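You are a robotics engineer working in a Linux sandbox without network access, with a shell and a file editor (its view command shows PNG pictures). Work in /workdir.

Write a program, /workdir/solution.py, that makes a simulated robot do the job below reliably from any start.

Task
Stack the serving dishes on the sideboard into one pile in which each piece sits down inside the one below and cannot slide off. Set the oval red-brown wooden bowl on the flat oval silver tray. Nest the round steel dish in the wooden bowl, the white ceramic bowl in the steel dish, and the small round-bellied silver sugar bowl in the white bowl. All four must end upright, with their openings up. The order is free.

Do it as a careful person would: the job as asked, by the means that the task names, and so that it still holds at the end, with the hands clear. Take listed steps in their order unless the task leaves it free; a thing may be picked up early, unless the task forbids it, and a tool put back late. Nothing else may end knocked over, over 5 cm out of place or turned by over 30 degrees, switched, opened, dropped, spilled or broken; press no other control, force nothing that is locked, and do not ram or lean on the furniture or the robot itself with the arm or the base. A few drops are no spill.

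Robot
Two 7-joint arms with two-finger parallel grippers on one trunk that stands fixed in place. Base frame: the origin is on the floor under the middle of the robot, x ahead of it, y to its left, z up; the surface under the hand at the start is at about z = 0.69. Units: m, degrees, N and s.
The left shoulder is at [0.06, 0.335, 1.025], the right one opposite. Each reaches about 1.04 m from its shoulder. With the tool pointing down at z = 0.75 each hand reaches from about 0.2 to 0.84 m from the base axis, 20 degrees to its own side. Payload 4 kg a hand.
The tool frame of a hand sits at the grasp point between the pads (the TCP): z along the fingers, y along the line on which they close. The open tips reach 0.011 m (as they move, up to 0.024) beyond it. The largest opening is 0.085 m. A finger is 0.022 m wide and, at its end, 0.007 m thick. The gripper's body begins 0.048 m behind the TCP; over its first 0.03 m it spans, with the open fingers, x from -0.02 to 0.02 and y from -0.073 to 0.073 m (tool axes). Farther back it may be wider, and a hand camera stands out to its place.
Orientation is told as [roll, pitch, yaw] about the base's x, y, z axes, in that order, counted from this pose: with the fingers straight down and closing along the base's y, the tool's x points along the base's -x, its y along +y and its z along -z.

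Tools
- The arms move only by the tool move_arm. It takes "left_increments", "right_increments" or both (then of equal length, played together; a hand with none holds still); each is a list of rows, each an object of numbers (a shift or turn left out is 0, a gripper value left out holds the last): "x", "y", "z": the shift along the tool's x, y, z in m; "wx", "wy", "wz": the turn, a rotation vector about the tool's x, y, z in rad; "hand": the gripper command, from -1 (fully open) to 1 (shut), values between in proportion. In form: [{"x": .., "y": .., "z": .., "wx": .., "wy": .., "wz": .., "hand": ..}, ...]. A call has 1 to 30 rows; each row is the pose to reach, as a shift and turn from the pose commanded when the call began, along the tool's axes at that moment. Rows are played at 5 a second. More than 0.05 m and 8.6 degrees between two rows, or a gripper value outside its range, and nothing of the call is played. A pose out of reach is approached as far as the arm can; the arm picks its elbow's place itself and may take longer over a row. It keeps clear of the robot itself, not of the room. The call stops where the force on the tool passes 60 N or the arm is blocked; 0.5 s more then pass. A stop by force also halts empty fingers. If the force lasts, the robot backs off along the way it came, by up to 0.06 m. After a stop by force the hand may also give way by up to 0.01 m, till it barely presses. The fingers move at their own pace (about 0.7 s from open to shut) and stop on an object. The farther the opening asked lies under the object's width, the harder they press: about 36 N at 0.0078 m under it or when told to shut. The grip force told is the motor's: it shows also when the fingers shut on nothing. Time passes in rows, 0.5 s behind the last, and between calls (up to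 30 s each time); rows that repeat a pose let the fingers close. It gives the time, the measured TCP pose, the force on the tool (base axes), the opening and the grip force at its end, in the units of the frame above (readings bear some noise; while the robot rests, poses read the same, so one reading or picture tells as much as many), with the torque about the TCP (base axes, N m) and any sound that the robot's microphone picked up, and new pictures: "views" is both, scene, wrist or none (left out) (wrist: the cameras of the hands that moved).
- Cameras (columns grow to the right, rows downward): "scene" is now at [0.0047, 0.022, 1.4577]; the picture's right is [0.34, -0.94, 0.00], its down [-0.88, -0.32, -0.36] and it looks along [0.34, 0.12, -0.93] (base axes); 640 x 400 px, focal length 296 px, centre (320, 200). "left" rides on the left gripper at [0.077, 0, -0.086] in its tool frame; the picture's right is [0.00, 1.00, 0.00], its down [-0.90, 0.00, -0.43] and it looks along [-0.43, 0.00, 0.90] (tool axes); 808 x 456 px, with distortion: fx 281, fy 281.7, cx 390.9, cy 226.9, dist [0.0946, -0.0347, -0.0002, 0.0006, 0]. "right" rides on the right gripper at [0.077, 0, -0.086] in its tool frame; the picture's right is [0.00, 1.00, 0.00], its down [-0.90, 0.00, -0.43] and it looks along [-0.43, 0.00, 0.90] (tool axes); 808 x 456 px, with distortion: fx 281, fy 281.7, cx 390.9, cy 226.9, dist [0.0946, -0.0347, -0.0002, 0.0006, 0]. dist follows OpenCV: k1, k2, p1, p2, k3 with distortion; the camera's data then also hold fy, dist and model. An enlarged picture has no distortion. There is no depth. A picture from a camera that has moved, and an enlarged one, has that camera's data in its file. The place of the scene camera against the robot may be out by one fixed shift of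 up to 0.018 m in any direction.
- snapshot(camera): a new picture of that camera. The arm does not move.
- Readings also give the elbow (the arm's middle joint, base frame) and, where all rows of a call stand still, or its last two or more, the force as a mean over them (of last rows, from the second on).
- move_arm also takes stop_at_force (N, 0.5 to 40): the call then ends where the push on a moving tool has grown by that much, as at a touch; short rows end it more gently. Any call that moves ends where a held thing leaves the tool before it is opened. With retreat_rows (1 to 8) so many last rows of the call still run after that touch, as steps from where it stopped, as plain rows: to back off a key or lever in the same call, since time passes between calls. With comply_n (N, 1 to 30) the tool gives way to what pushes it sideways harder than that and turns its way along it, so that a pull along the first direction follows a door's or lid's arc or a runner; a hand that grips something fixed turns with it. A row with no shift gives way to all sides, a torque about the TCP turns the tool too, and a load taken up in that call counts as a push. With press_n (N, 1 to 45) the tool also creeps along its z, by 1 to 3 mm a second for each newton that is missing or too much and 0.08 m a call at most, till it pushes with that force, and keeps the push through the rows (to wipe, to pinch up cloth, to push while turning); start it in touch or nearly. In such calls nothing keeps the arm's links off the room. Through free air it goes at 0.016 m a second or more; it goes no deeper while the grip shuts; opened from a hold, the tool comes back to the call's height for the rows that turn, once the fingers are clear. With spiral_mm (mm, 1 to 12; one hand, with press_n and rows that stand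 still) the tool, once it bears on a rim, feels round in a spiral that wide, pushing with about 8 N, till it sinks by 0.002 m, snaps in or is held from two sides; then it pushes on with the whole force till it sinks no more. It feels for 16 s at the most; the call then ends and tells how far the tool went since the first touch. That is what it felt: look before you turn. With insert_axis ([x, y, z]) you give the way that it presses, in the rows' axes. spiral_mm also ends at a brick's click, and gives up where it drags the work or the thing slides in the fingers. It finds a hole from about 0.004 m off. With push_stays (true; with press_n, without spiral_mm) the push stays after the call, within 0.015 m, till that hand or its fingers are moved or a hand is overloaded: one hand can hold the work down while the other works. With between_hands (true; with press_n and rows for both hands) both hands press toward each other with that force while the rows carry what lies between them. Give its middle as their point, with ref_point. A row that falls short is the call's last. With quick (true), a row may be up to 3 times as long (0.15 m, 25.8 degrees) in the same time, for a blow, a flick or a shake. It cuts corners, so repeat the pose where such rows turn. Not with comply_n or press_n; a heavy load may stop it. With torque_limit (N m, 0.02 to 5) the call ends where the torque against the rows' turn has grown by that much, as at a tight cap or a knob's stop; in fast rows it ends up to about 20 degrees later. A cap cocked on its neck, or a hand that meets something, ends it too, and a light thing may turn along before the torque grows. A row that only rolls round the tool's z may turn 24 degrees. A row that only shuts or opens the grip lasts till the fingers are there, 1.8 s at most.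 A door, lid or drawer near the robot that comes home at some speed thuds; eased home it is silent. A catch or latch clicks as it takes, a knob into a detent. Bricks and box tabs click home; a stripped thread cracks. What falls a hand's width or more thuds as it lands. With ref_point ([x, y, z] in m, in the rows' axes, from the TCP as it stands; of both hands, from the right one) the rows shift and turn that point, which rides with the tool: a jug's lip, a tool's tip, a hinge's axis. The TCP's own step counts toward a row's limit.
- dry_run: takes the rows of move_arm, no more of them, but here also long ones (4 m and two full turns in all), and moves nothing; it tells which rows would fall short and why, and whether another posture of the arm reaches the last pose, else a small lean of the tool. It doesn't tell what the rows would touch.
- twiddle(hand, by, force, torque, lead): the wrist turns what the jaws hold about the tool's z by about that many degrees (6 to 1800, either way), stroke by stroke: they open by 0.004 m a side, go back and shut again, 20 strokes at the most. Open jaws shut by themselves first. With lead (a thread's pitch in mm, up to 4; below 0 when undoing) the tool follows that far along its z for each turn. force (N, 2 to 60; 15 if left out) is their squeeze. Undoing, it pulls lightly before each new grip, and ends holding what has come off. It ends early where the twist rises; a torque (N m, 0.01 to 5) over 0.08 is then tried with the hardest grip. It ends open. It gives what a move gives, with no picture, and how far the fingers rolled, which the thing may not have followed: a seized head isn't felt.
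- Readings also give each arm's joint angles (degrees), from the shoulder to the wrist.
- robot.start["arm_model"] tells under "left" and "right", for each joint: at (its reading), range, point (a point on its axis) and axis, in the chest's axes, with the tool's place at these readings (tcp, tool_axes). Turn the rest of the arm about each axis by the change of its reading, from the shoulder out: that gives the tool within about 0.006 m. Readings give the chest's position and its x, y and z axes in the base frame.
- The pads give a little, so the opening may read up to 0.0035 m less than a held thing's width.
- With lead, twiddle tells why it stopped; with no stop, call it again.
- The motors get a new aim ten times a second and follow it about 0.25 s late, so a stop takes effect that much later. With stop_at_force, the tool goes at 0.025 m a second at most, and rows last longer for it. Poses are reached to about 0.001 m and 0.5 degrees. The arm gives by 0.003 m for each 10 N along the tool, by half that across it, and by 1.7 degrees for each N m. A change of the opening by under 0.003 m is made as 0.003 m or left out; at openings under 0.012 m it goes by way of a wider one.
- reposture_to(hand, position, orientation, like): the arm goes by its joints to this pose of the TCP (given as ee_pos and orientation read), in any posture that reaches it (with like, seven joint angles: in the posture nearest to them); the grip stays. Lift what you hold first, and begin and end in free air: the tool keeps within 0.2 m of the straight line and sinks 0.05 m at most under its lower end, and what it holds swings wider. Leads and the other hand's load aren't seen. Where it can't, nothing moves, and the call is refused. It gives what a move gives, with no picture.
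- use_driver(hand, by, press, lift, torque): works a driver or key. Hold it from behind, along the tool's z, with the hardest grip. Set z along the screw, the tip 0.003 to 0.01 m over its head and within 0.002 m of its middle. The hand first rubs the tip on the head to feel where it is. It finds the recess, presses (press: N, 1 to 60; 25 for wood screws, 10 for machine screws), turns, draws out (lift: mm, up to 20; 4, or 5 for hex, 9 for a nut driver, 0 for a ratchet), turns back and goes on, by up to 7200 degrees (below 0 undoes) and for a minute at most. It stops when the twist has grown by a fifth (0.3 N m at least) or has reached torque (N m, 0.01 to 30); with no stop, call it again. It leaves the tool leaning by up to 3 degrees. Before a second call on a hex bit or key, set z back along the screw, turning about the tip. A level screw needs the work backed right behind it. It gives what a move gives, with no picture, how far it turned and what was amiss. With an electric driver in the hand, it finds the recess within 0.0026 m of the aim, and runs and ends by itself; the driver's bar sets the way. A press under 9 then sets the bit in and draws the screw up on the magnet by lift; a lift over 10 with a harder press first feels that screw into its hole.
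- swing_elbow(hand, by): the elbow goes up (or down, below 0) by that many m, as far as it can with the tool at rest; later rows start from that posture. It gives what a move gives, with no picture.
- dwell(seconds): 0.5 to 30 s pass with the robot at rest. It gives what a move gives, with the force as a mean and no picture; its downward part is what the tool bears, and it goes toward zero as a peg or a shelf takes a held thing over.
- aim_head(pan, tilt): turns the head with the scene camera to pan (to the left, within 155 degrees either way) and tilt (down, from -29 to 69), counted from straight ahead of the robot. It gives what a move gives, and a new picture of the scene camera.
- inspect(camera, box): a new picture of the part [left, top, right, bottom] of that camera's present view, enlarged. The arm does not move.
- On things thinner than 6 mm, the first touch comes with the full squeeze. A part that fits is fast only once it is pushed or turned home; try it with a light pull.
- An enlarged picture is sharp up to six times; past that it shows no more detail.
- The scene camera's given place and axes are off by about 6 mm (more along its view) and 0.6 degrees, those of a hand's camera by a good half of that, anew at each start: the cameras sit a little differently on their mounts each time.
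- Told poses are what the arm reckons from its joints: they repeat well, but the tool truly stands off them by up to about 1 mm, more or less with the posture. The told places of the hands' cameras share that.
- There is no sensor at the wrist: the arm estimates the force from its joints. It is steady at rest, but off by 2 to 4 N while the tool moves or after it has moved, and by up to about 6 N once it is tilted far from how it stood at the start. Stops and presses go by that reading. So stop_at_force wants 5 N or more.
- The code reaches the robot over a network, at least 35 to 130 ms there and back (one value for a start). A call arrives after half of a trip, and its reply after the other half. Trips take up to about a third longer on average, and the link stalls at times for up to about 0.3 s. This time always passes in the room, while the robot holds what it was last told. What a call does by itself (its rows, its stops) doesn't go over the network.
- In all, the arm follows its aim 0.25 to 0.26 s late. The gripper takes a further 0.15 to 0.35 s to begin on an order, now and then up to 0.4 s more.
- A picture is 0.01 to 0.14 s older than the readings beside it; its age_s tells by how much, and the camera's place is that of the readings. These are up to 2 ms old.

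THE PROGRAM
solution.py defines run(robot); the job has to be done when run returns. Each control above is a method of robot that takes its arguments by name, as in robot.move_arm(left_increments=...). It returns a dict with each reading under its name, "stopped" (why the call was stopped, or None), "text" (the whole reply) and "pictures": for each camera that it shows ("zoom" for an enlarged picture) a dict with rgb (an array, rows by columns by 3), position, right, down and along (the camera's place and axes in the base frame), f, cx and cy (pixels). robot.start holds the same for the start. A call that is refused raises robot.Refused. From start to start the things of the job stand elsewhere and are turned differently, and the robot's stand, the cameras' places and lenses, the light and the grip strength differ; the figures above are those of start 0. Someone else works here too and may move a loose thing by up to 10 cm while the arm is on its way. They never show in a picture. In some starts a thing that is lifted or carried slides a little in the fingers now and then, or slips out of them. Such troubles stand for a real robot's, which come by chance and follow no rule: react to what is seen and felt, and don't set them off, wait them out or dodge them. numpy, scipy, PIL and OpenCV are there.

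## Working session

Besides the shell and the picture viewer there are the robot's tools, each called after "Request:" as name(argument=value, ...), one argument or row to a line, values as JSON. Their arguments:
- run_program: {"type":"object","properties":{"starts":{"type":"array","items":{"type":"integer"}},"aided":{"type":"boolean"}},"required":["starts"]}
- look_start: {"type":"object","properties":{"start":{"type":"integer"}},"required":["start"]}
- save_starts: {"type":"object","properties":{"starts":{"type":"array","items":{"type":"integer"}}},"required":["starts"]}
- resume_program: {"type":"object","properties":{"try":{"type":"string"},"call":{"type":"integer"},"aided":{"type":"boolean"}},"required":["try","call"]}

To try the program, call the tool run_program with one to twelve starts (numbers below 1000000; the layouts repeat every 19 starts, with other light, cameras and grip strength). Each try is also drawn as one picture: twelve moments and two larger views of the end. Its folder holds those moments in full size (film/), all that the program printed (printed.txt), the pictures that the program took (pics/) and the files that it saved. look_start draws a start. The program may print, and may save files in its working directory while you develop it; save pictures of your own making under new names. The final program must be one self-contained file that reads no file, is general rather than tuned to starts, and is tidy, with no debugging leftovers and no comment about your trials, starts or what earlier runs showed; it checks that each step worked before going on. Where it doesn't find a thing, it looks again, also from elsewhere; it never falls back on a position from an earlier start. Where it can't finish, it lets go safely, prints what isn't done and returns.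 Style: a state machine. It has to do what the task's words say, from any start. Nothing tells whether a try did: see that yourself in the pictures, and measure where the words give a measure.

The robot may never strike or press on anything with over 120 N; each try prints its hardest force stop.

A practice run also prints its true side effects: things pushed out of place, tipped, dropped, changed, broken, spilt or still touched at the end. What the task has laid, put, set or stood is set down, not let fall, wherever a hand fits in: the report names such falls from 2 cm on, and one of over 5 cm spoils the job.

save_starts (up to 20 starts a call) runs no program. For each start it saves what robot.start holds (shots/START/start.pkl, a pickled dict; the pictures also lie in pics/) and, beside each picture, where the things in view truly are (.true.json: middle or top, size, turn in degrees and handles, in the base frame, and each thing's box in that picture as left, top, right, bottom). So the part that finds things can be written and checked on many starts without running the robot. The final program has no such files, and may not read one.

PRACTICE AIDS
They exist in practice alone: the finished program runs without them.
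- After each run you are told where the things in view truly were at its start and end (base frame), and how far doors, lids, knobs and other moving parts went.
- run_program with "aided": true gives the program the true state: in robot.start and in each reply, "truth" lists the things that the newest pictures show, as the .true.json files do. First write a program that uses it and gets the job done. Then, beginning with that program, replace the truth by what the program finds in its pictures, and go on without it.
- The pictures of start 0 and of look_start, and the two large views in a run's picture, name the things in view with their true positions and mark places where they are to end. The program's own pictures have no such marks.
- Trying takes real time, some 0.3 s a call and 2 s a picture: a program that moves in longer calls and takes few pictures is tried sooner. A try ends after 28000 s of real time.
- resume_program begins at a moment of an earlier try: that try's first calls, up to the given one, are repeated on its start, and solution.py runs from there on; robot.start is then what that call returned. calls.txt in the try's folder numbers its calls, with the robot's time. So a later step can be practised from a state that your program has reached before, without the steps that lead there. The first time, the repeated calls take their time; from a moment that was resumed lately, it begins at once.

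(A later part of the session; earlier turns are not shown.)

View /workdir/dev/m0.png

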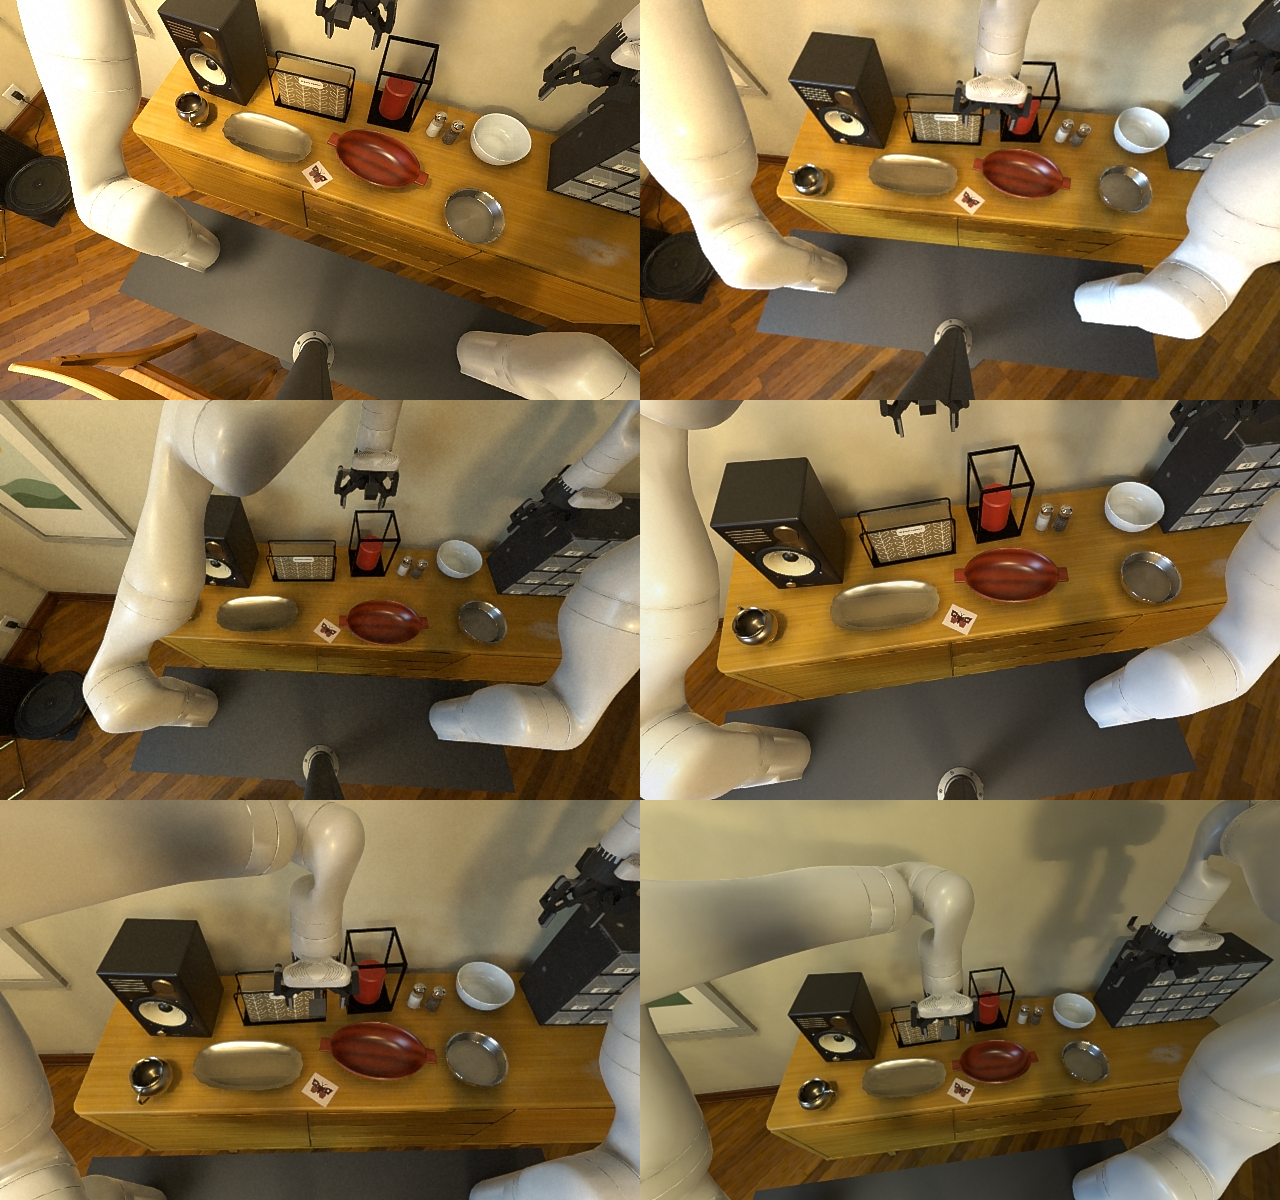

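View /workdir/dev/m6.png

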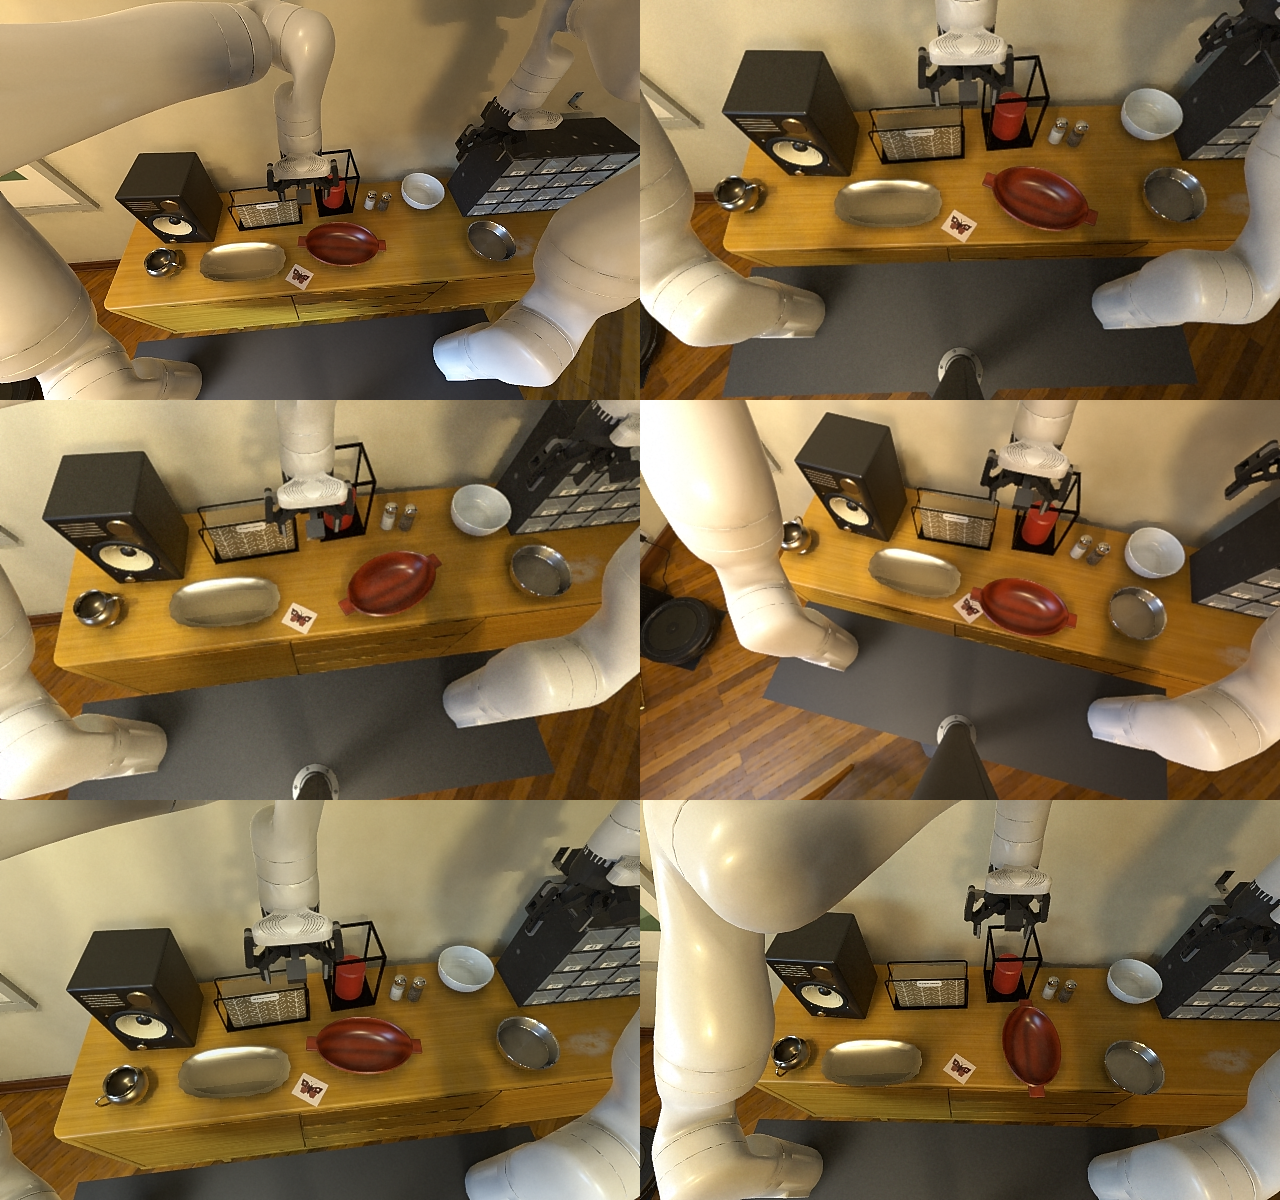

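View /workdir/dev/m12.png

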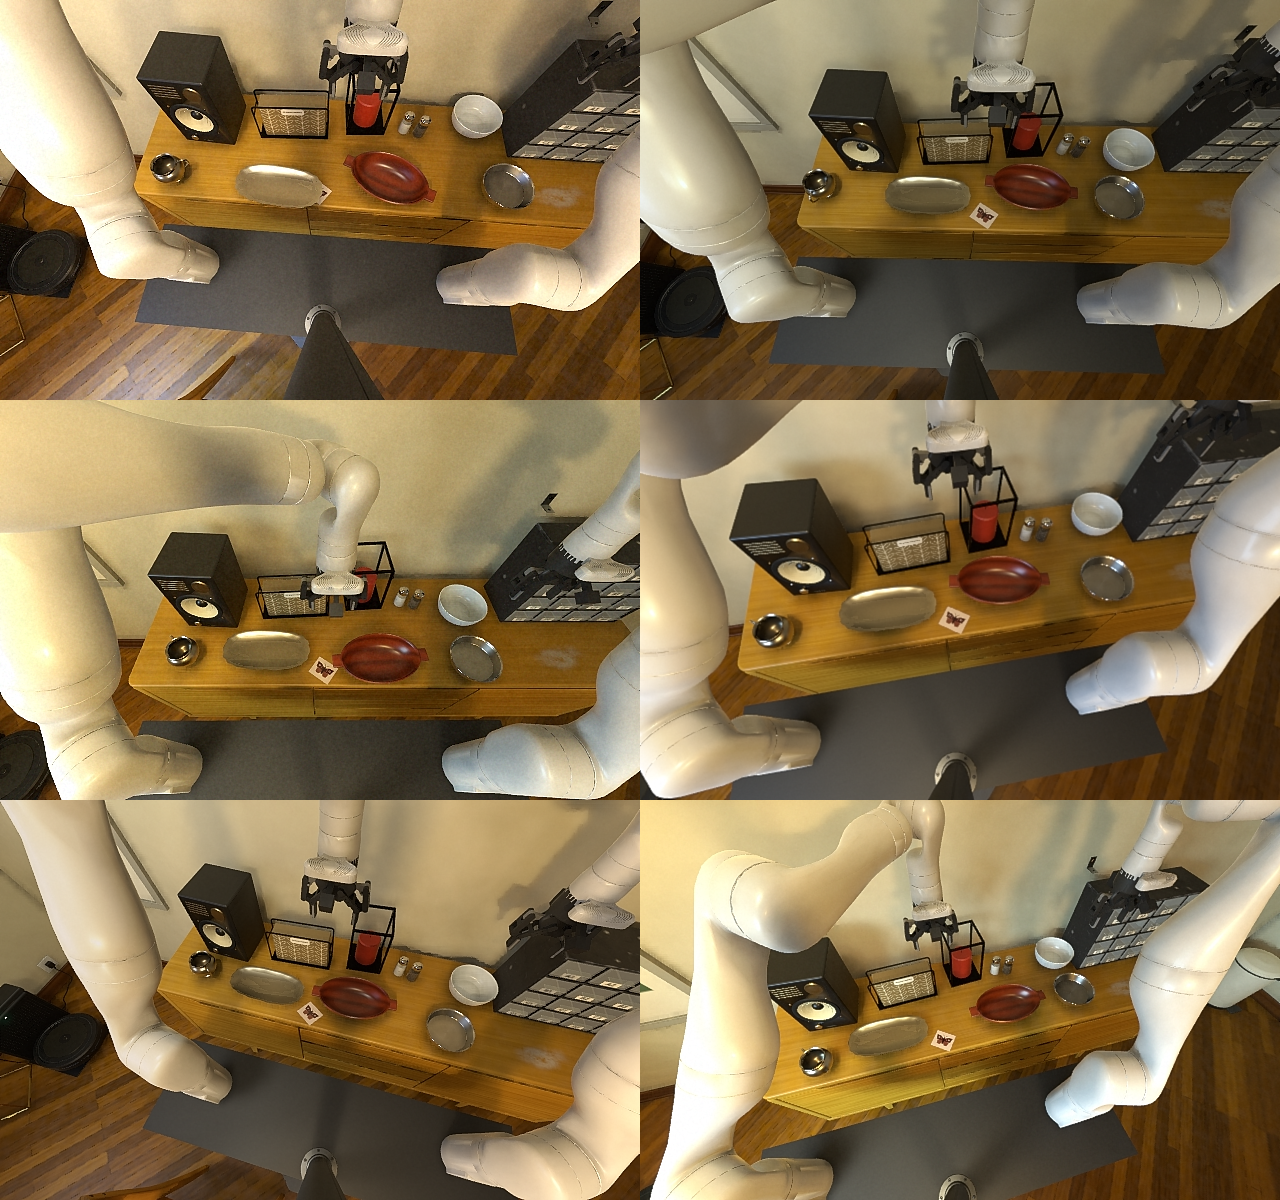

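```bash
cd /workdir && cat > dev/lib0.py <<'E'
import numpy as np, pickle, cv2, time
from scipy.spatial.transform import Rotation as Rot
DOWN = np.diag([-1.0, 1.0, -1.0])
def rpy(r,p,y): return Rot.from_euler('xyz',[r,p,y],degrees=True).as_matrix()@DOWN
class Dev:
    def __init__(s, robot):
        s.r=robot; s.last=robot.start; s.truth={}; s.note(robot.start); s.n=0
    def note(s, rep):
        s.last=rep
        for t in rep.get('truth',[]) or []:
            if 'centre' in t: s.truth[t['name']]=t
        return rep
    def pose(s,h):
        return np.array(s.last[h+'_ee_pos']), rpy(*s.last[h+'_orientation'])
    def rows(s,h,p,R,step=0.04,turn=7.0,hand=None):
        p0,R0=s.pose(h)
        d=R0.T@(np.asarray(p)-p0); w=Rot.from_matrix(R0.T@R).as_rotvec()
        n=int(max(1,np.ceil(np.linalg.norm(d)/step),np.ceil(np.degrees(np.linalg.norm(w))/turn)))
        out=[]
        for i in range(1,n+1):
            a=i/n
            row=dict(zip(('x','y','z','wx','wy','wz'),map(float,np.r_[d*a,w*a])))
            if hand is not None: row['hand']=hand
            out.append(row)
        return out
    def go(s,h,p,R=None,step=0.04,turn=7.0,hand=None,**kw):
        if R is None: R=s.pose(h)[1]
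        for k in range(6):
            rows=s.rows(h,p,R,step,turn,hand)
            rep=s.note(s.r.move_arm(**{h+'_increments':rows[:30]},**kw))
            if len(rows)<=30 or rep['stopped']: break
        print('go',h,np.round(p,3),'->',rep[h+'_ee_pos'],rep[h+'_orientation'],'F',rep[h+'_wrist_force'],'M',rep[h+'_moment'],'w',rep[h+'_grip_width'],rep[h+'_grip_force'],rep[h+'_joint angles'],rep['stopped'])
        return rep
    def grip(s,h,width):
        v=float(np.clip(1-2*width/0.085,-1,1))
        rep=s.note(s.r.move_arm(**{h+'_increments':[{'hand':v}]*2}))
        print('grip',h,width,'->',rep[h+'_ee_pos'],rep[h+'_orientation'],'F',rep[h+'_wrist_force'],'M',rep[h+'_moment'],'w',rep[h+'_grip_width'],rep[h+'_grip_force'],rep['stopped'])
        return rep
    def snap(s,c,tag=''):
        rep=s.r.snapshot(camera=c); 
        s.save(rep,c,tag); return rep
    def zoom(s,c,box,tag=''):
        rep=s.r.inspect(camera=c,box=[int(b) for b in box]); s.save(rep,'zoom',tag); return rep
    def save(s,rep,c,tag):
        for t in rep.get('truth',[]) or []:
            if 'centre' in t: s.truth[t['name']]=t
        s.n+=1
        pic=dict(rep['pictures'][c]); rgb=pic.pop('rgb')
        cv2.imwrite(f'v{s.n:02d}_{tag}.png',rgb[...,::-1])
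        pickle.dump(dict(pic=pic,truth=rep.get('truth'),read={k:v for k,v in s.last.items() if k not in('pictures',)}),open(f'v{s.n:02d}_{tag}.pkl','wb'))
def project(pic,P):
    d=np.atleast_2d(P)-pic['position']
    x,y,z=d@pic['right'],d@pic['down'],d@pic['along']
    x=x/z;y=y/z
    if 'dist' in pic and pic['dist'] is not None:
        k1,k2,p1,p2,k3=pic['dist']; r2=x*x+y*y; k=1+k1*r2+k2*r2*r2+k3*r2**3
        x,y=x*k+2*p1*x*y+p2*(r2+2*x*x), y*k+p1*(r2+2*y*y)+2*p2*x*y
    return np.c_[pic['cx']+pic['f']*x,pic['cy']+pic.get('fy',pic['f'])*y]
E
cat > dev/e1.py <<'E'
def run(robot):
    d=Dev(robot)
    print(robot.start.keys())
    T=lambda n: np.array(d.truth[n]['centre'])
    def view(h,name,off,ori,z,tag,zoom=0.1):
        c=T(name)
        d.go(h,[c[0]+off[0],c[1]+off[1],z],rpy(*ori))
        rep=d.snap(h,tag)
        if zoom:
            pic=rep['pictures'][h]
            pts=project(pic,c+np.array([[a,b,e] for a in(-zoom,zoom) for b in (-zoom,zoom) for e in (-.03,.03)])*[0.8,1,1])
            lo=np.clip(pts.min(0),0,[807,455]);hi=np.clip(pts.max(0),0,[807,455])
            try:
                r=d.zoom(h,[*lo,*hi],tag+'z')
            except Exception as e: print('zoom',e)
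        return rep
    d.go('left',[0.33,0.3,1.0])
    d.go('right',[0.40,-0.3,1.0])
    r=view('left','silver sugar bowl',(0,0),(0,0,0),0.86,'sugar_top',0.07)
    print(r.keys()); print(r['text'])
    view('left','silver sugar bowl',(-0.17,0),(0,-40,0),0.78,'sugar_side',0.07)
    d.go('left',[0.25,0.45,0.85])
    view('left','silver tray',(-0.17,0),(0,-40,0),0.78,'tray_side',0.15)
    view('left','silver tray',(-0.05,0),(0,0,0),0.88,'tray_top',0.15)
    view('left','wooden bowl',(-0.05,0),(0,0,0),0.90,'wood_top',0.15)
    view('left','wooden bowl',(-0.2,0),(0,-40,0),0.80,'wood_side',0.15)
    d.go('left',[0.33,0.3,1.0],rpy(0,0,0))
    view('right','steel parts dish',(0,0),(0,0,0),0.86,'steel_top',0.09)
    view('right','steel parts dish',(-0.17,0),(0,-40,0),0.78,'steel_side',0.09)
    d.go('right',[0.3,-0.3,0.9])
    view('right','water bowl',(-0.04,0),(0,0,0),0.88,'white_top',0.09)
    view('right','water bowl',(-0.14,0),(0,-25,0),0.85,'white_side',0.09)
    d.go('right',[0.4,-0.3,1.0],rpy(0,0,0))
    rep=robot.aim_head(pan=0,tilt=60); print(rep['text']); d.save(rep,'scene','head')
    r=d.zoom('scene',[100,100,540,300],'headz'); print(r['text']); print({k:v for k,v in r['pictures']['zoom'].items() if k!='rgb'},r['pictures']['zoom']['rgb'].shape)
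E
cat dev/lib0.py dev/e1.py > solution.py
```

```text
(no output)
```

Request:
run_program(
  starts=[0],
  aided=true,
)

```text
start 0: the program ran to its end; ended at 39 s after 38 calls; force stops 0; side effects: none; picture: runs/002_start0/film.png
truly, at the start (base frame, m): wooden bowl middle [0.444, 0.001, 0.719], turned -98.0 degrees; silver tray middle [0.431, 0.326, 0.695], turned -92.0 degrees; steel parts dish middle [0.375, -0.277, 0.711], turned -81.0 degrees; wooden bowl top [0.444, 0.001, 0.698], turned -98.0 degrees; water bowl middle [0.622, -0.306, 0.719], turned 88.0 degrees; parts dish top [0.375, -0.277, 0.704], turned -81.0 degrees; silver sugar bowl middle [0.415, 0.549, 0.729], turned -150.0 degrees; water bowl top [0.622, -0.306, 0.695], turned 88.0 degrees; top left small parts cabinet drawer middle [0.609, -0.525, 0.938], slid to 0.0 (shut 0.0, open 0.125); second left small parts cabinet drawer middle [0.609, -0.525, 0.865], slid to 0.0 (shut 0.0, open 0.125); sealed napkin carton middle [0.588, 0.235, 0.764], turned -87.0 degrees; pepper shaker middle [0.602, -0.181, 0.734], turned -90.0 degrees; third left small parts cabinet drawer middle [0.609, -0.525, 0.792], slid to 0.0 (shut 0.0, open 0.125); candle lantern middle [0.65, 0.003, 0.792], turned -86.0 degrees; napkin stand middle [0.588, 0.24, 0.767], turned -87.0 degrees; pillar candle middle [0.65, 0.003, 0.751], turned -90.0 degrees
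truly, at the end (base frame, m): wooden bowl middle [0.444, 0.001, 0.719], turned -98.0 degrees; silver tray middle [0.431, 0.326, 0.695], turned -92.0 degrees; steel parts dish middle [0.375, -0.277, 0.711], turned -81.0 degrees; wooden bowl top [0.444, 0.001, 0.698], turned -98.0 degrees; water bowl middle [0.622, -0.306, 0.719], turned 88.0 degrees; parts dish top [0.375, -0.277, 0.704], turned -81.0 degrees; silver sugar bowl middle [0.415, 0.549, 0.729], turned -150.0 degrees; water bowl top [0.622, -0.306, 0.695], turned 88.0 degrees; top left small parts cabinet drawer middle [0.609, -0.525, 0.938], slid to 0.0 (shut 0.0, open 0.125); second left small parts cabinet drawer middle [0.609, -0.525, 0.865], slid to 0.0 (shut 0.0, open 0.125); moth sticker middle [0.365, 0.145, 0.691], its own corners [[0.36, 0.191, 0.69], [0.32, 0.133, 0.69], [0.369, 0.099, 0.69], [0.409, 0.156, 0.69]], 100% lying open; sealed napkin carton middle [0.588, 0.235, 0.764], turned -87.0 degrees; pepper shaker middle [0.602, -0.181, 0.734], turned -90.0 degrees; third left small parts cabinet drawer middle [0.609, -0.525, 0.792], slid to 0.0 (shut 0.0, open 0.125); napkin stand middle [0.588, 0.24, 0.767], turned -87.0 degrees; salt shaker middle [0.614, -0.131, 0.734], turned -90.0 degrees
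truly, parts that move: top left small parts cabinet drawer slides from 0 (shut) to 125 (open) mm: 0 at the start, 0 to 0 on the way, 0 at the end; second left small parts cabinet drawer slides from 0 (shut) to 125 (open) mm: 0 at the start, 0 to 0 on the way, 0 at the end; third left small parts cabinet drawer slides from 0 (shut) to 125 (open) mm: 0 at the start, 0 to 0 on the way, 0 at the end; second second small parts cabinet drawer slides from 0 (shut) to 125 (open) mm: 0 at the start, 0 to 0 on the way, 0 at the end; bottom left small parts cabinet drawer slides from 0 (shut) to 125 (open) mm: 0 at the start, 0 to 0 on the way, 0 at the end; speaker volume knob turns from 0 (shut) to 270 (open) degrees: 0 at the start, 0 to 0 on the way, 0 at the end; window end sideboard door turns from 0 (shut) to 100 (open) degrees: 0 at the start, 0 to 0 on the way, 0 at the end; top sideboard drawer slides from 0 (shut) to 300 (open) mm: 0 at the start, 0 to 0 on the way, 0 at the end
one
go left [0.244 0.001 0.8  ] -> [0.3129, 0.5205, 0.8173] [-1.4, -22.9, -0.1] F [-1.6, -0.5, 0.2] M [0.16, -0.2, -0.18] w 0.0853 0.0 [87.0, -30.4, 137.7, 144.9, 143.6, 0.1, 93.7] None
go left [0.33 0.3  1.  ] -> [0.3301, 0.2993, 1.0009] [0.3, -0.1, 0.2] F [-0.6, 1.4, -0.1] M [-0.04, -0.07, -0.06] w 0.0853 0.0 [126.5, 5.7, 128.5, 118.5, 175.4, -65.0, 3.8] None
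go right [ 0.375 -0.277  0.86 ] -> [0.3743, -0.2764, 0.8605] [0.0, 0.0, -0.1] F [0.2, 1.6, -0.9] M [-0.24, 0.11, -0.07] w 0.0853 0.1 [-33.1, 30.9, -58.2, 124.0, 37.9, 45.2, 130.1] None
go right [ 0.205 -0.277  0.78 ] -> [0.3245, -0.2767, 0.837] [0.1, -12.2, 0.1] F [1.2, 1.4, -1.5] M [-0.07, 0.33, -0.19] w 0.0853 0.0 [-23.2, 19.6, -46.3, 145.2, 64.5, 20.2, 99.0] None
go right [ 0.3 -0.3  0.9] -> [0.3007, -0.2999, 0.8995] [0.1, -12.3, 0.0] F [1.8, 3.6, -1.6] M [-0.4, 0.24, -0.28] w 0.0853 0.0 [-79.5, 14.1, -98.2, 142.1, 34.2, 32.4, 134.6] None
go right [ 0.582 -0.306  0.88 ] -> [0.5817, -0.3065, 0.8782] [0.1, 0.6, 0.1] F [0.3, 1.2, -0.3] M [-0.07, 0.01, 0.0] w 0.0853 0.1 [-27.5, 52.3, -59.0, 82.9, 45.4, 71.2, 143.6] None
go right [ 0.482 -0.306  0.85 ] -> [0.4822, -0.3053, 0.8502] [0.0, -25.1, -0.3] F [0.1, 1.6, -0.6] M [-0.08, 0.1, -0.18] w 0.0853 0.1 [-33.6, 32.9, -52.2, 131.4, 91.9, 28.7, 86.9] None
go right [ 0.4 -0.3  1. ] -> [0.3991, -0.2999, 0.999] [-0.1, -0.5, 0.1] F [0.8, 2.0, -1.2] M [-0.17, 0.1, -0.09] w 0.0853 0.0 [-53.9, 32.7, -89.0, 106.3, 34.3, 75.5, 135.8] None
t: 38.7
left_ee_pos: [0.33, 0.2995, 1.0005]
left_orientation: [0.1, -0.1, 0.2]
left_wrist_force: [-0.7, -0.3, 0.1]
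left_moment: [0.19, -0.21, -0.15]
left_grip_width: 0.0853
left_grip_force: 0.0
left_joint angles: [126.4, 5.7, 128.6, 118.5, 175.2, -65.0, 4.1]
left_elbow: [0.0449, 0.283, 1.443]
right_ee_pos: [0.3993, -0.3001, 0.9989]
right_orientation: [-0.2, -0.3, 0.0]
right_wrist_force: [0.8, 2.1, -0.6]
right_moment: [-0.2, 0.11, -0.11]
right_grip_width: 0.0853
right_grip_force: 0.2
right_joint angles: [-53.6, 32.8, -88.7, 106.1, 34.3, 75.8, 135.7]
right_elbow: [0.1828, -0.5161, 1.3819]
chest position: [-0.0001, -0.0001, 1.0248]
chest axes: [[1.0, 0.0, 0.0], [0.0, 1.0, 0.0], [0.0, 0.0, 1.0]]
head pan, tilt: [0.1, 60.1]
1.45 times; it has an f, cx and cy of its own
{'position': array([2.2400e-02, 2.0000e-04, 1.4685e+00]), 'right': array([ 0.0015, -1.    ,  0.    ]), 'down': array([-0.867 , -0.0013, -0.4982]), 'along': array([ 4.982e-01,  8.000e-04, -8.670e-01]), 'f': 429.9, 'cx': 320.0, 'cy': 200.0, 'age_s': 0.047} (400, 640, 3)
```

```bash
cd /workdir && ls runs/002_start0 runs/002_start0/* | head -100; cat runs/002_start0/printed.txt | head -50; cat runs/002_start0/calls.txt | head -20
```

```text
runs/002_start0/calls.txt
runs/002_start0/film.png
runs/002_start0/printed.txt
runs/002_start0/solution.py
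runs/002_start0/v01_sugar_top.pkl
runs/002_start0/v01_sugar_top.png
runs/002_start0/v02_sugar_topz.pkl
runs/002_start0/v02_sugar_topz.png
runs/002_start0/v03_sugar_side.pkl
runs/002_start0/v03_sugar_side.png
runs/002_start0/v04_sugar_sidez.pkl
runs/002_start0/v04_sugar_sidez.png
runs/002_start0/v05_tray_side.pkl
runs/002_start0/v05_tray_side.png
runs/002_start0/v06_tray_sidez.pkl
runs/002_start0/v06_tray_sidez.png
runs/002_start0/v07_tray_top.pkl
runs/002_start0/v07_tray_top.png
runs/002_start0/v08_tray_topz.pkl
runs/002_start0/v08_tray_topz.png
runs/002_start0/v09_wood_top.pkl
runs/002_start0/v09_wood_top.png
runs/002_start0/v10_wood_topz.pkl
runs/002_start0/v10_wood_topz.png
runs/002_start0/v11_wood_side.pkl
runs/002_start0/v11_wood_side.png
runs/002_start0/v12_wood_sidez.pkl
runs/002_start0/v12_wood_sidez.png
runs/002_start0/v13_steel_top.pkl
runs/002_start0/v13_steel_top.png
runs/002_start0/v14_steel_topz.pkl
runs/002_start0/v14_steel_topz.png
runs/002_start0/v15_steel_side.pkl
runs/002_start0/v15_steel_side.png
runs/002_start0/v16_steel_sidez.pkl
runs/002_start0/v16_steel_sidez.png
runs/002_start0/v17_white_top.pkl
runs/002_start0/v17_white_top.png
runs/002_start0/v18_white_topz.pkl
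runs/002_start0/v18_white_topz.png
runs/002_start0/v19_white_side.pkl
runs/002_start0/v19_white_side.png
runs/002_start0/v20_white_sidez.pkl
runs/002_start0/v20_white_sidez.png
runs/002_start0/v21_head.pkl
runs/002_start0/v21_head.png
runs/002_start0/v22_headz.pkl
runs/002_start0/v22_headz.png

runs/002_start0:
calls.txt
film
film.png
pics
printed.txt
solution.py
v01_sugar_top.pkl
v01_sugar_top.png
v02_sugar_topz.pkl
v02_sugar_topz.png
v03_sugar_side.pkl
v03_sugar_side.png
v04_sugar_sidez.pkl
v04_sugar_sidez.png
v05_tray_side.pkl
v05_tray_side.png
v06_tray_sidez.pkl
v06_tray_sidez.png
v07_tray_top.pkl
v07_tray_top.png
v08_tray_topz.pkl
v08_tray_topz.png
v09_wood_top.pkl
v09_wood_top.png
v10_wood_topz.pkl
v10_wood_topz.png
v11_wood_side.pkl
v11_wood_side.png
v12_wood_sidez.pkl
v12_wood_sidez.png
v13_steel_top.pkl
v13_steel_top.png
v14_steel_topz.pkl
v14_steel_topz.png
v15_steel_side.pkl
v15_steel_side.png
v16_steel_sidez.pkl
v16_steel_sidez.png
v17_white_top.pkl
v17_white_top.png
v18_white_topz.pkl
v18_white_topz.png
v19_white_side.pkl
v19_white_side.png
v20_white_sidez.pkl
v20_white_sidez.png
v21_head.pkl
v21_head.png
v22_headz.pkl
v22_headz.png
dict_keys(['stopped', 'text', 't', 'left_ee_pos', 'left_orientation', 'left_wrist_force', 'left_moment', 'left_grip_width', 'left_grip_force', 'left_joint angles', 'left_elbow', 'right_ee_pos', 'right_orientation', 'right_wrist_force', 'right_moment', 'right_grip_width', 'right_grip_force', 'right_joint angles', 'right_elbow', 'chest position', 'chest axes', 'head pan, tilt', 'truth', 'pictures', 'arm_model'])
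go left [0.33 0.3  1.  ] -> [0.3295, 0.3009, 1.0005] [-0.1, -0.2, 0.1] F [0.7, -0.9, 1.0] M [0.18, 0.08, -0.01] w 0.0853 0.1 [-31.3, -1.2, -35.9, 116.5, -0.8, 64.3, 175.7] None
go right [ 0.4 -0.3  1. ] -> [0.3996, -0.2997, 0.9994] [0.0, -0.1, -0.1] F [0.6, 2.6, -1.3] M [-0.22, 0.16, -0.12] w 0.0853 0.1 [-50.9, 21.7, -73.8, 105.9, 22.4, 69.2, 149.8] None
go left [0.415 0.549 0.86 ] -> [0.4154, 0.5489, 0.8605] [0.1, 0.0, 0.0] F [-0.5, -0.5, 0.4] M [0.24, -0.12, -0.05] w 0.0853 0.0 [102.8, -49.5, 107.9, 109.3, 53.6, 64.2, 163.1] None
dict_keys(['stopped', 'text', 'taken', 'truth', 'pictures'])
taken
go left [0.245 0.549 0.78 ] -> [0.3019, 0.5508, 0.8073] [-0.4, -26.6, 0.2] F [-1.7, -1.2, 0.9] M [0.36, -0.26, -0.12] w 0.0853 0.1 [69.6, -44.9, 120.4, 144.8, 108.4, 14.3, 136.7] None
go left [0.25 0.45 0.85] -> [0.3011, 0.5493, 0.8074] [-0.4, -26.6, 0.2] F [-1.5, -1.2, 0.9] M [0.32, -0.14, -0.14] w 0.0853 0.0 [70.4, -43.7, 122.1, 145.1, 111.5, 12.7, 133.7] None
go left [0.261 0.326 0.78 ] -> [0.3007, 0.5491, 0.8075] [-0.4, -26.6, 0.2] F [-1.8, -1.0, 0.5] M [0.23, -0.28, -0.18] w 0.0853 0.0 [71.2, -42.6, 123.8, 145.2, 114.6, 11.1, 130.8] None
go left [0.381 0.326 0.88 ] -> [0.3095, 0.5286, 0.8153] [-1.0, -23.6, 0.2] F [-2.6, 0.4, 0.6] M [0.07, -0.3, -0.2] w 0.0853 0.0 [84.2, -32.0, 136.4, 144.9, 144.8, 1.3, 94.5] None
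go left [0.394 0.001 0.9  ] -> [0.3122, 0.5221, 0.8175] [-1.2, -23.2, 0.3] F [-1.3, 0.6, 0.1] M [-0.01, -0.15, -0.17] w 0.0853 0.1 [86.0, -30.8, 136.9, 145.1, 143.7, 0.9, 93.6] None
go left [0.244 0.001 0.8  ] -> [0.3129, 0.5205, 0.8173] [-1.4, -22.9, -0.1] F [-1.6, -0.5, 0.2] M [0.16, -0.2, -0.18] w 0.0853 0.0 [87.0, -30.4, 137.7, 144.9, 143.6, 0.1, 93.7] None
go left [0.33 0.3  1.  ] -> [0.3301, 0.2993, 1.0009] [0.3, -0.1, 0.2] F [-0.6, 1.4, -0.1] M [-0.04, -0.07, -0.06] w 0.0853 0.0 [126.5, 5.7, 128.5, 118.5, 175.4, -65.0, 3.8] None
go right [ 0.375 -0.277  0.86 ] -> [0.3743, -0.2764, 0.8605] [0.0, 0.0, -0.1] F [0.2, 1.6, -0.9] M [-0.24, 0.11, -0.07] w 0.0853 0.1 [-33.1, 30.9, -58.2, 124.0, 37.9, 45.2, 130.1] None
go right [ 0.205 -0.277  0.78 ] -> [0.3245, -0.2767, 0.837] [0.1, -12.2, 0.1] F [1.2, 1.4, -1.5] M [-0.07, 0.33, -0.19] w 0.0853 0.0 [-23.2, 19.6, -46.3, 145.2, 64.5, 20.2, 99.0] None
go right [ 0.3 -0.3  0.9] -> [0.3007, -0.2999, 0.8995] [0.1, -12.3, 0.0] F [1.8, 3.6, -1.6] M [-0.4, 0.24, -0.28] w 0.0853 0.0 [-79.5, 14.1, -98.2, 142.1, 34.2, 32.4, 134.6] None
go right [ 0.582 -0.306  0.88 ] -> [0.5817, -0.3065, 0.8782] [0.1, 0.6, 0.1] F [0.3, 1.2, -0.3] M [-0.07, 0.01, 0.0] w 0.0853 0.1 [-27.5, 52.3, -59.0, 82.9, 45.4, 71.2, 143.6] None
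go right [ 0.482 -0.306  0.85 ] -> [0.4822, -0.3053, 0.8502] [0.0, -25.1, -0.3] F [0.1, 1.6, -0.6] M [-0.08, 0.1, -0.18] w 0.0853 0.1 [-33.6, 32.9, -52.2, 131.4, 91.9, 28.7, 86.9] None
go right [ 0.4 -0.3  1. ] -> [0.3991, -0.2999, 0.999] [-0.1, -0.5, 0.1] F [0.8, 2.0, -1.2] M [-0.17, 0.1, -0.09] w 0.0853 0.0 [-53.9, 32.7, -89.0, 106.3, 34.3, 75.5, 135.8] None
t: 38.7
left_ee_pos: [0.33, 0.2995, 1.0005]
left_orientation: [0.1, -0.1, 0.2]
left_wrist_force: [-0.7, -0.3, 0.1]
left_moment: [0.19, -0.21, -0.15]
left_grip_width: 0.0853
left_grip_force: 0.0
left_joint angles: [126.4, 5.7, 128.6, 118.5, 175.2, -65.0, 4.1]
left_elbow: [0.0449, 0.283, 1.443]
right_ee_pos: [0.3993, -0.3001, 0.9989]
right_orientation: [-0.2, -0.3, 0.0]
right_wrist_force: [0.8, 2.1, -0.6]
right_moment: [-0.2, 0.11, -0.11]
right_grip_width: 0.0853
right_grip_force: 0.2
right_joint angles: [-53.6, 32.8, -88.7, 106.1, 34.3, 75.8, 135.7]
right_elbow: [0.1828, -0.5161, 1.3819]
chest position: [-0.0001, -0.0001, 1.0248]
chest axes: [[1.0, 0.0, 0.0], [0.0, 1.0, 0.0], [0.0, 0.0, 1.0]]
head pan, tilt: [0.1, 60.1]
1.45 times; it has an f, cx and cy of its own
{'position': array([2.2400e-02, 2.0000e-04, 1.4685e+00]), 'right': array([ 0.0015, -1.    ,  0.    ]), 'down': array([-0.867 , -0.0013, -0.4982]), 'along': array([ 4.982e-01,  8.000e-04, -8.670e-01]), 'f': 429.9, 'cx': 320.0, 'cy': 200.0, 'age_s': 0.047} (400, 640, 3)
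1 2.0 s move_arm
2 3.6 s move_arm
3 10.8 s move_arm
4 10.9 s snapshot
5 11.0 s inspect
6 14.2 s move_arm
7 14.3 s snapshot
8 14.4 s inspect
9 15.3 s move_arm
10 16.1 s move_arm
11 16.2 s snapshot
12 16.4 s inspect
13 18.8 s move_arm
14 18.9 s snapshot
15 19.1 s inspect
16 20.7 s move_arm
17 20.8 s snapshot
18 20.9 s inspect
19 22.2 s move_arm
20 22.3 s snapshot
```

View /workdir/runs/002_start0/film.png

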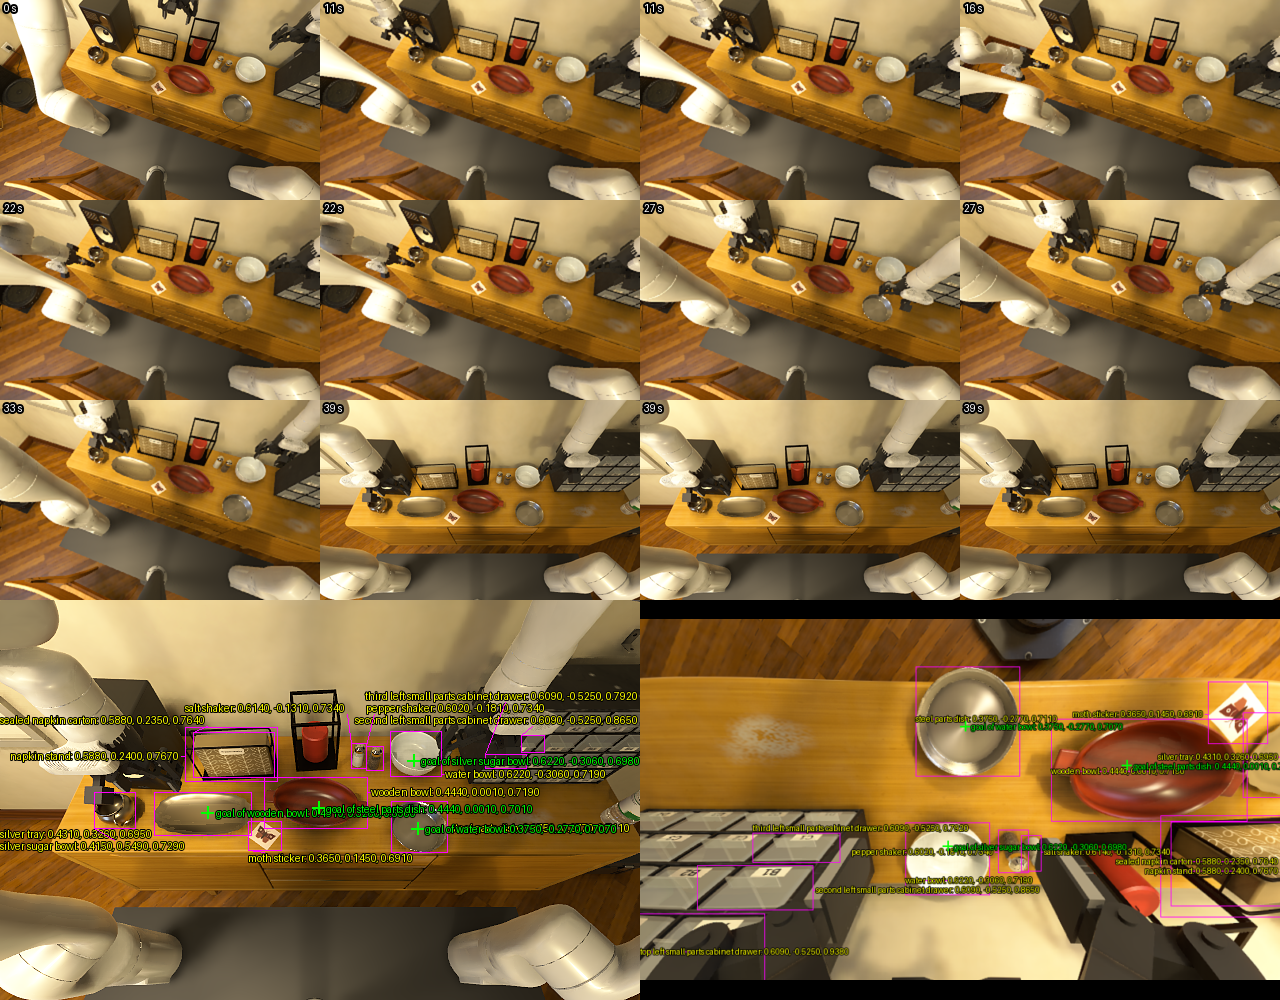

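```bash
cd /workdir && cat > dev/mont.py <<'E'
import sys
from PIL import Image
out=sys.argv[1]; cols=int(sys.argv[2]); sc=float(sys.argv[3]); fs=sys.argv[4:]
ims=[Image.open(f).convert('RGB') for f in fs]
ims=[i.resize((int(i.width*sc),int(i.height*sc)),Image.LANCZOS) if sc!=1 else i for i in ims]
w=max(i.width for i in ims);h=max(i.height for i in ims)
m=Image.new('RGB',(w*cols,h*((len(ims)+cols-1)//cols)))
for k,i in enumerate(ims): m.paste(i,((k%cols)*w,(k//cols)*h))
m.save(out)
E
cd runs/002_start0; python3 ../../dev/mont.py /workdir/dev/a.png 2 1 v01*png v02*png v03*png v04*png; python3 ../../dev/mont.py /workdir/dev/b.png 2 1 v13*png v14*png v15*png v16*png v18*png v20*png
```

```text
(no output)
```

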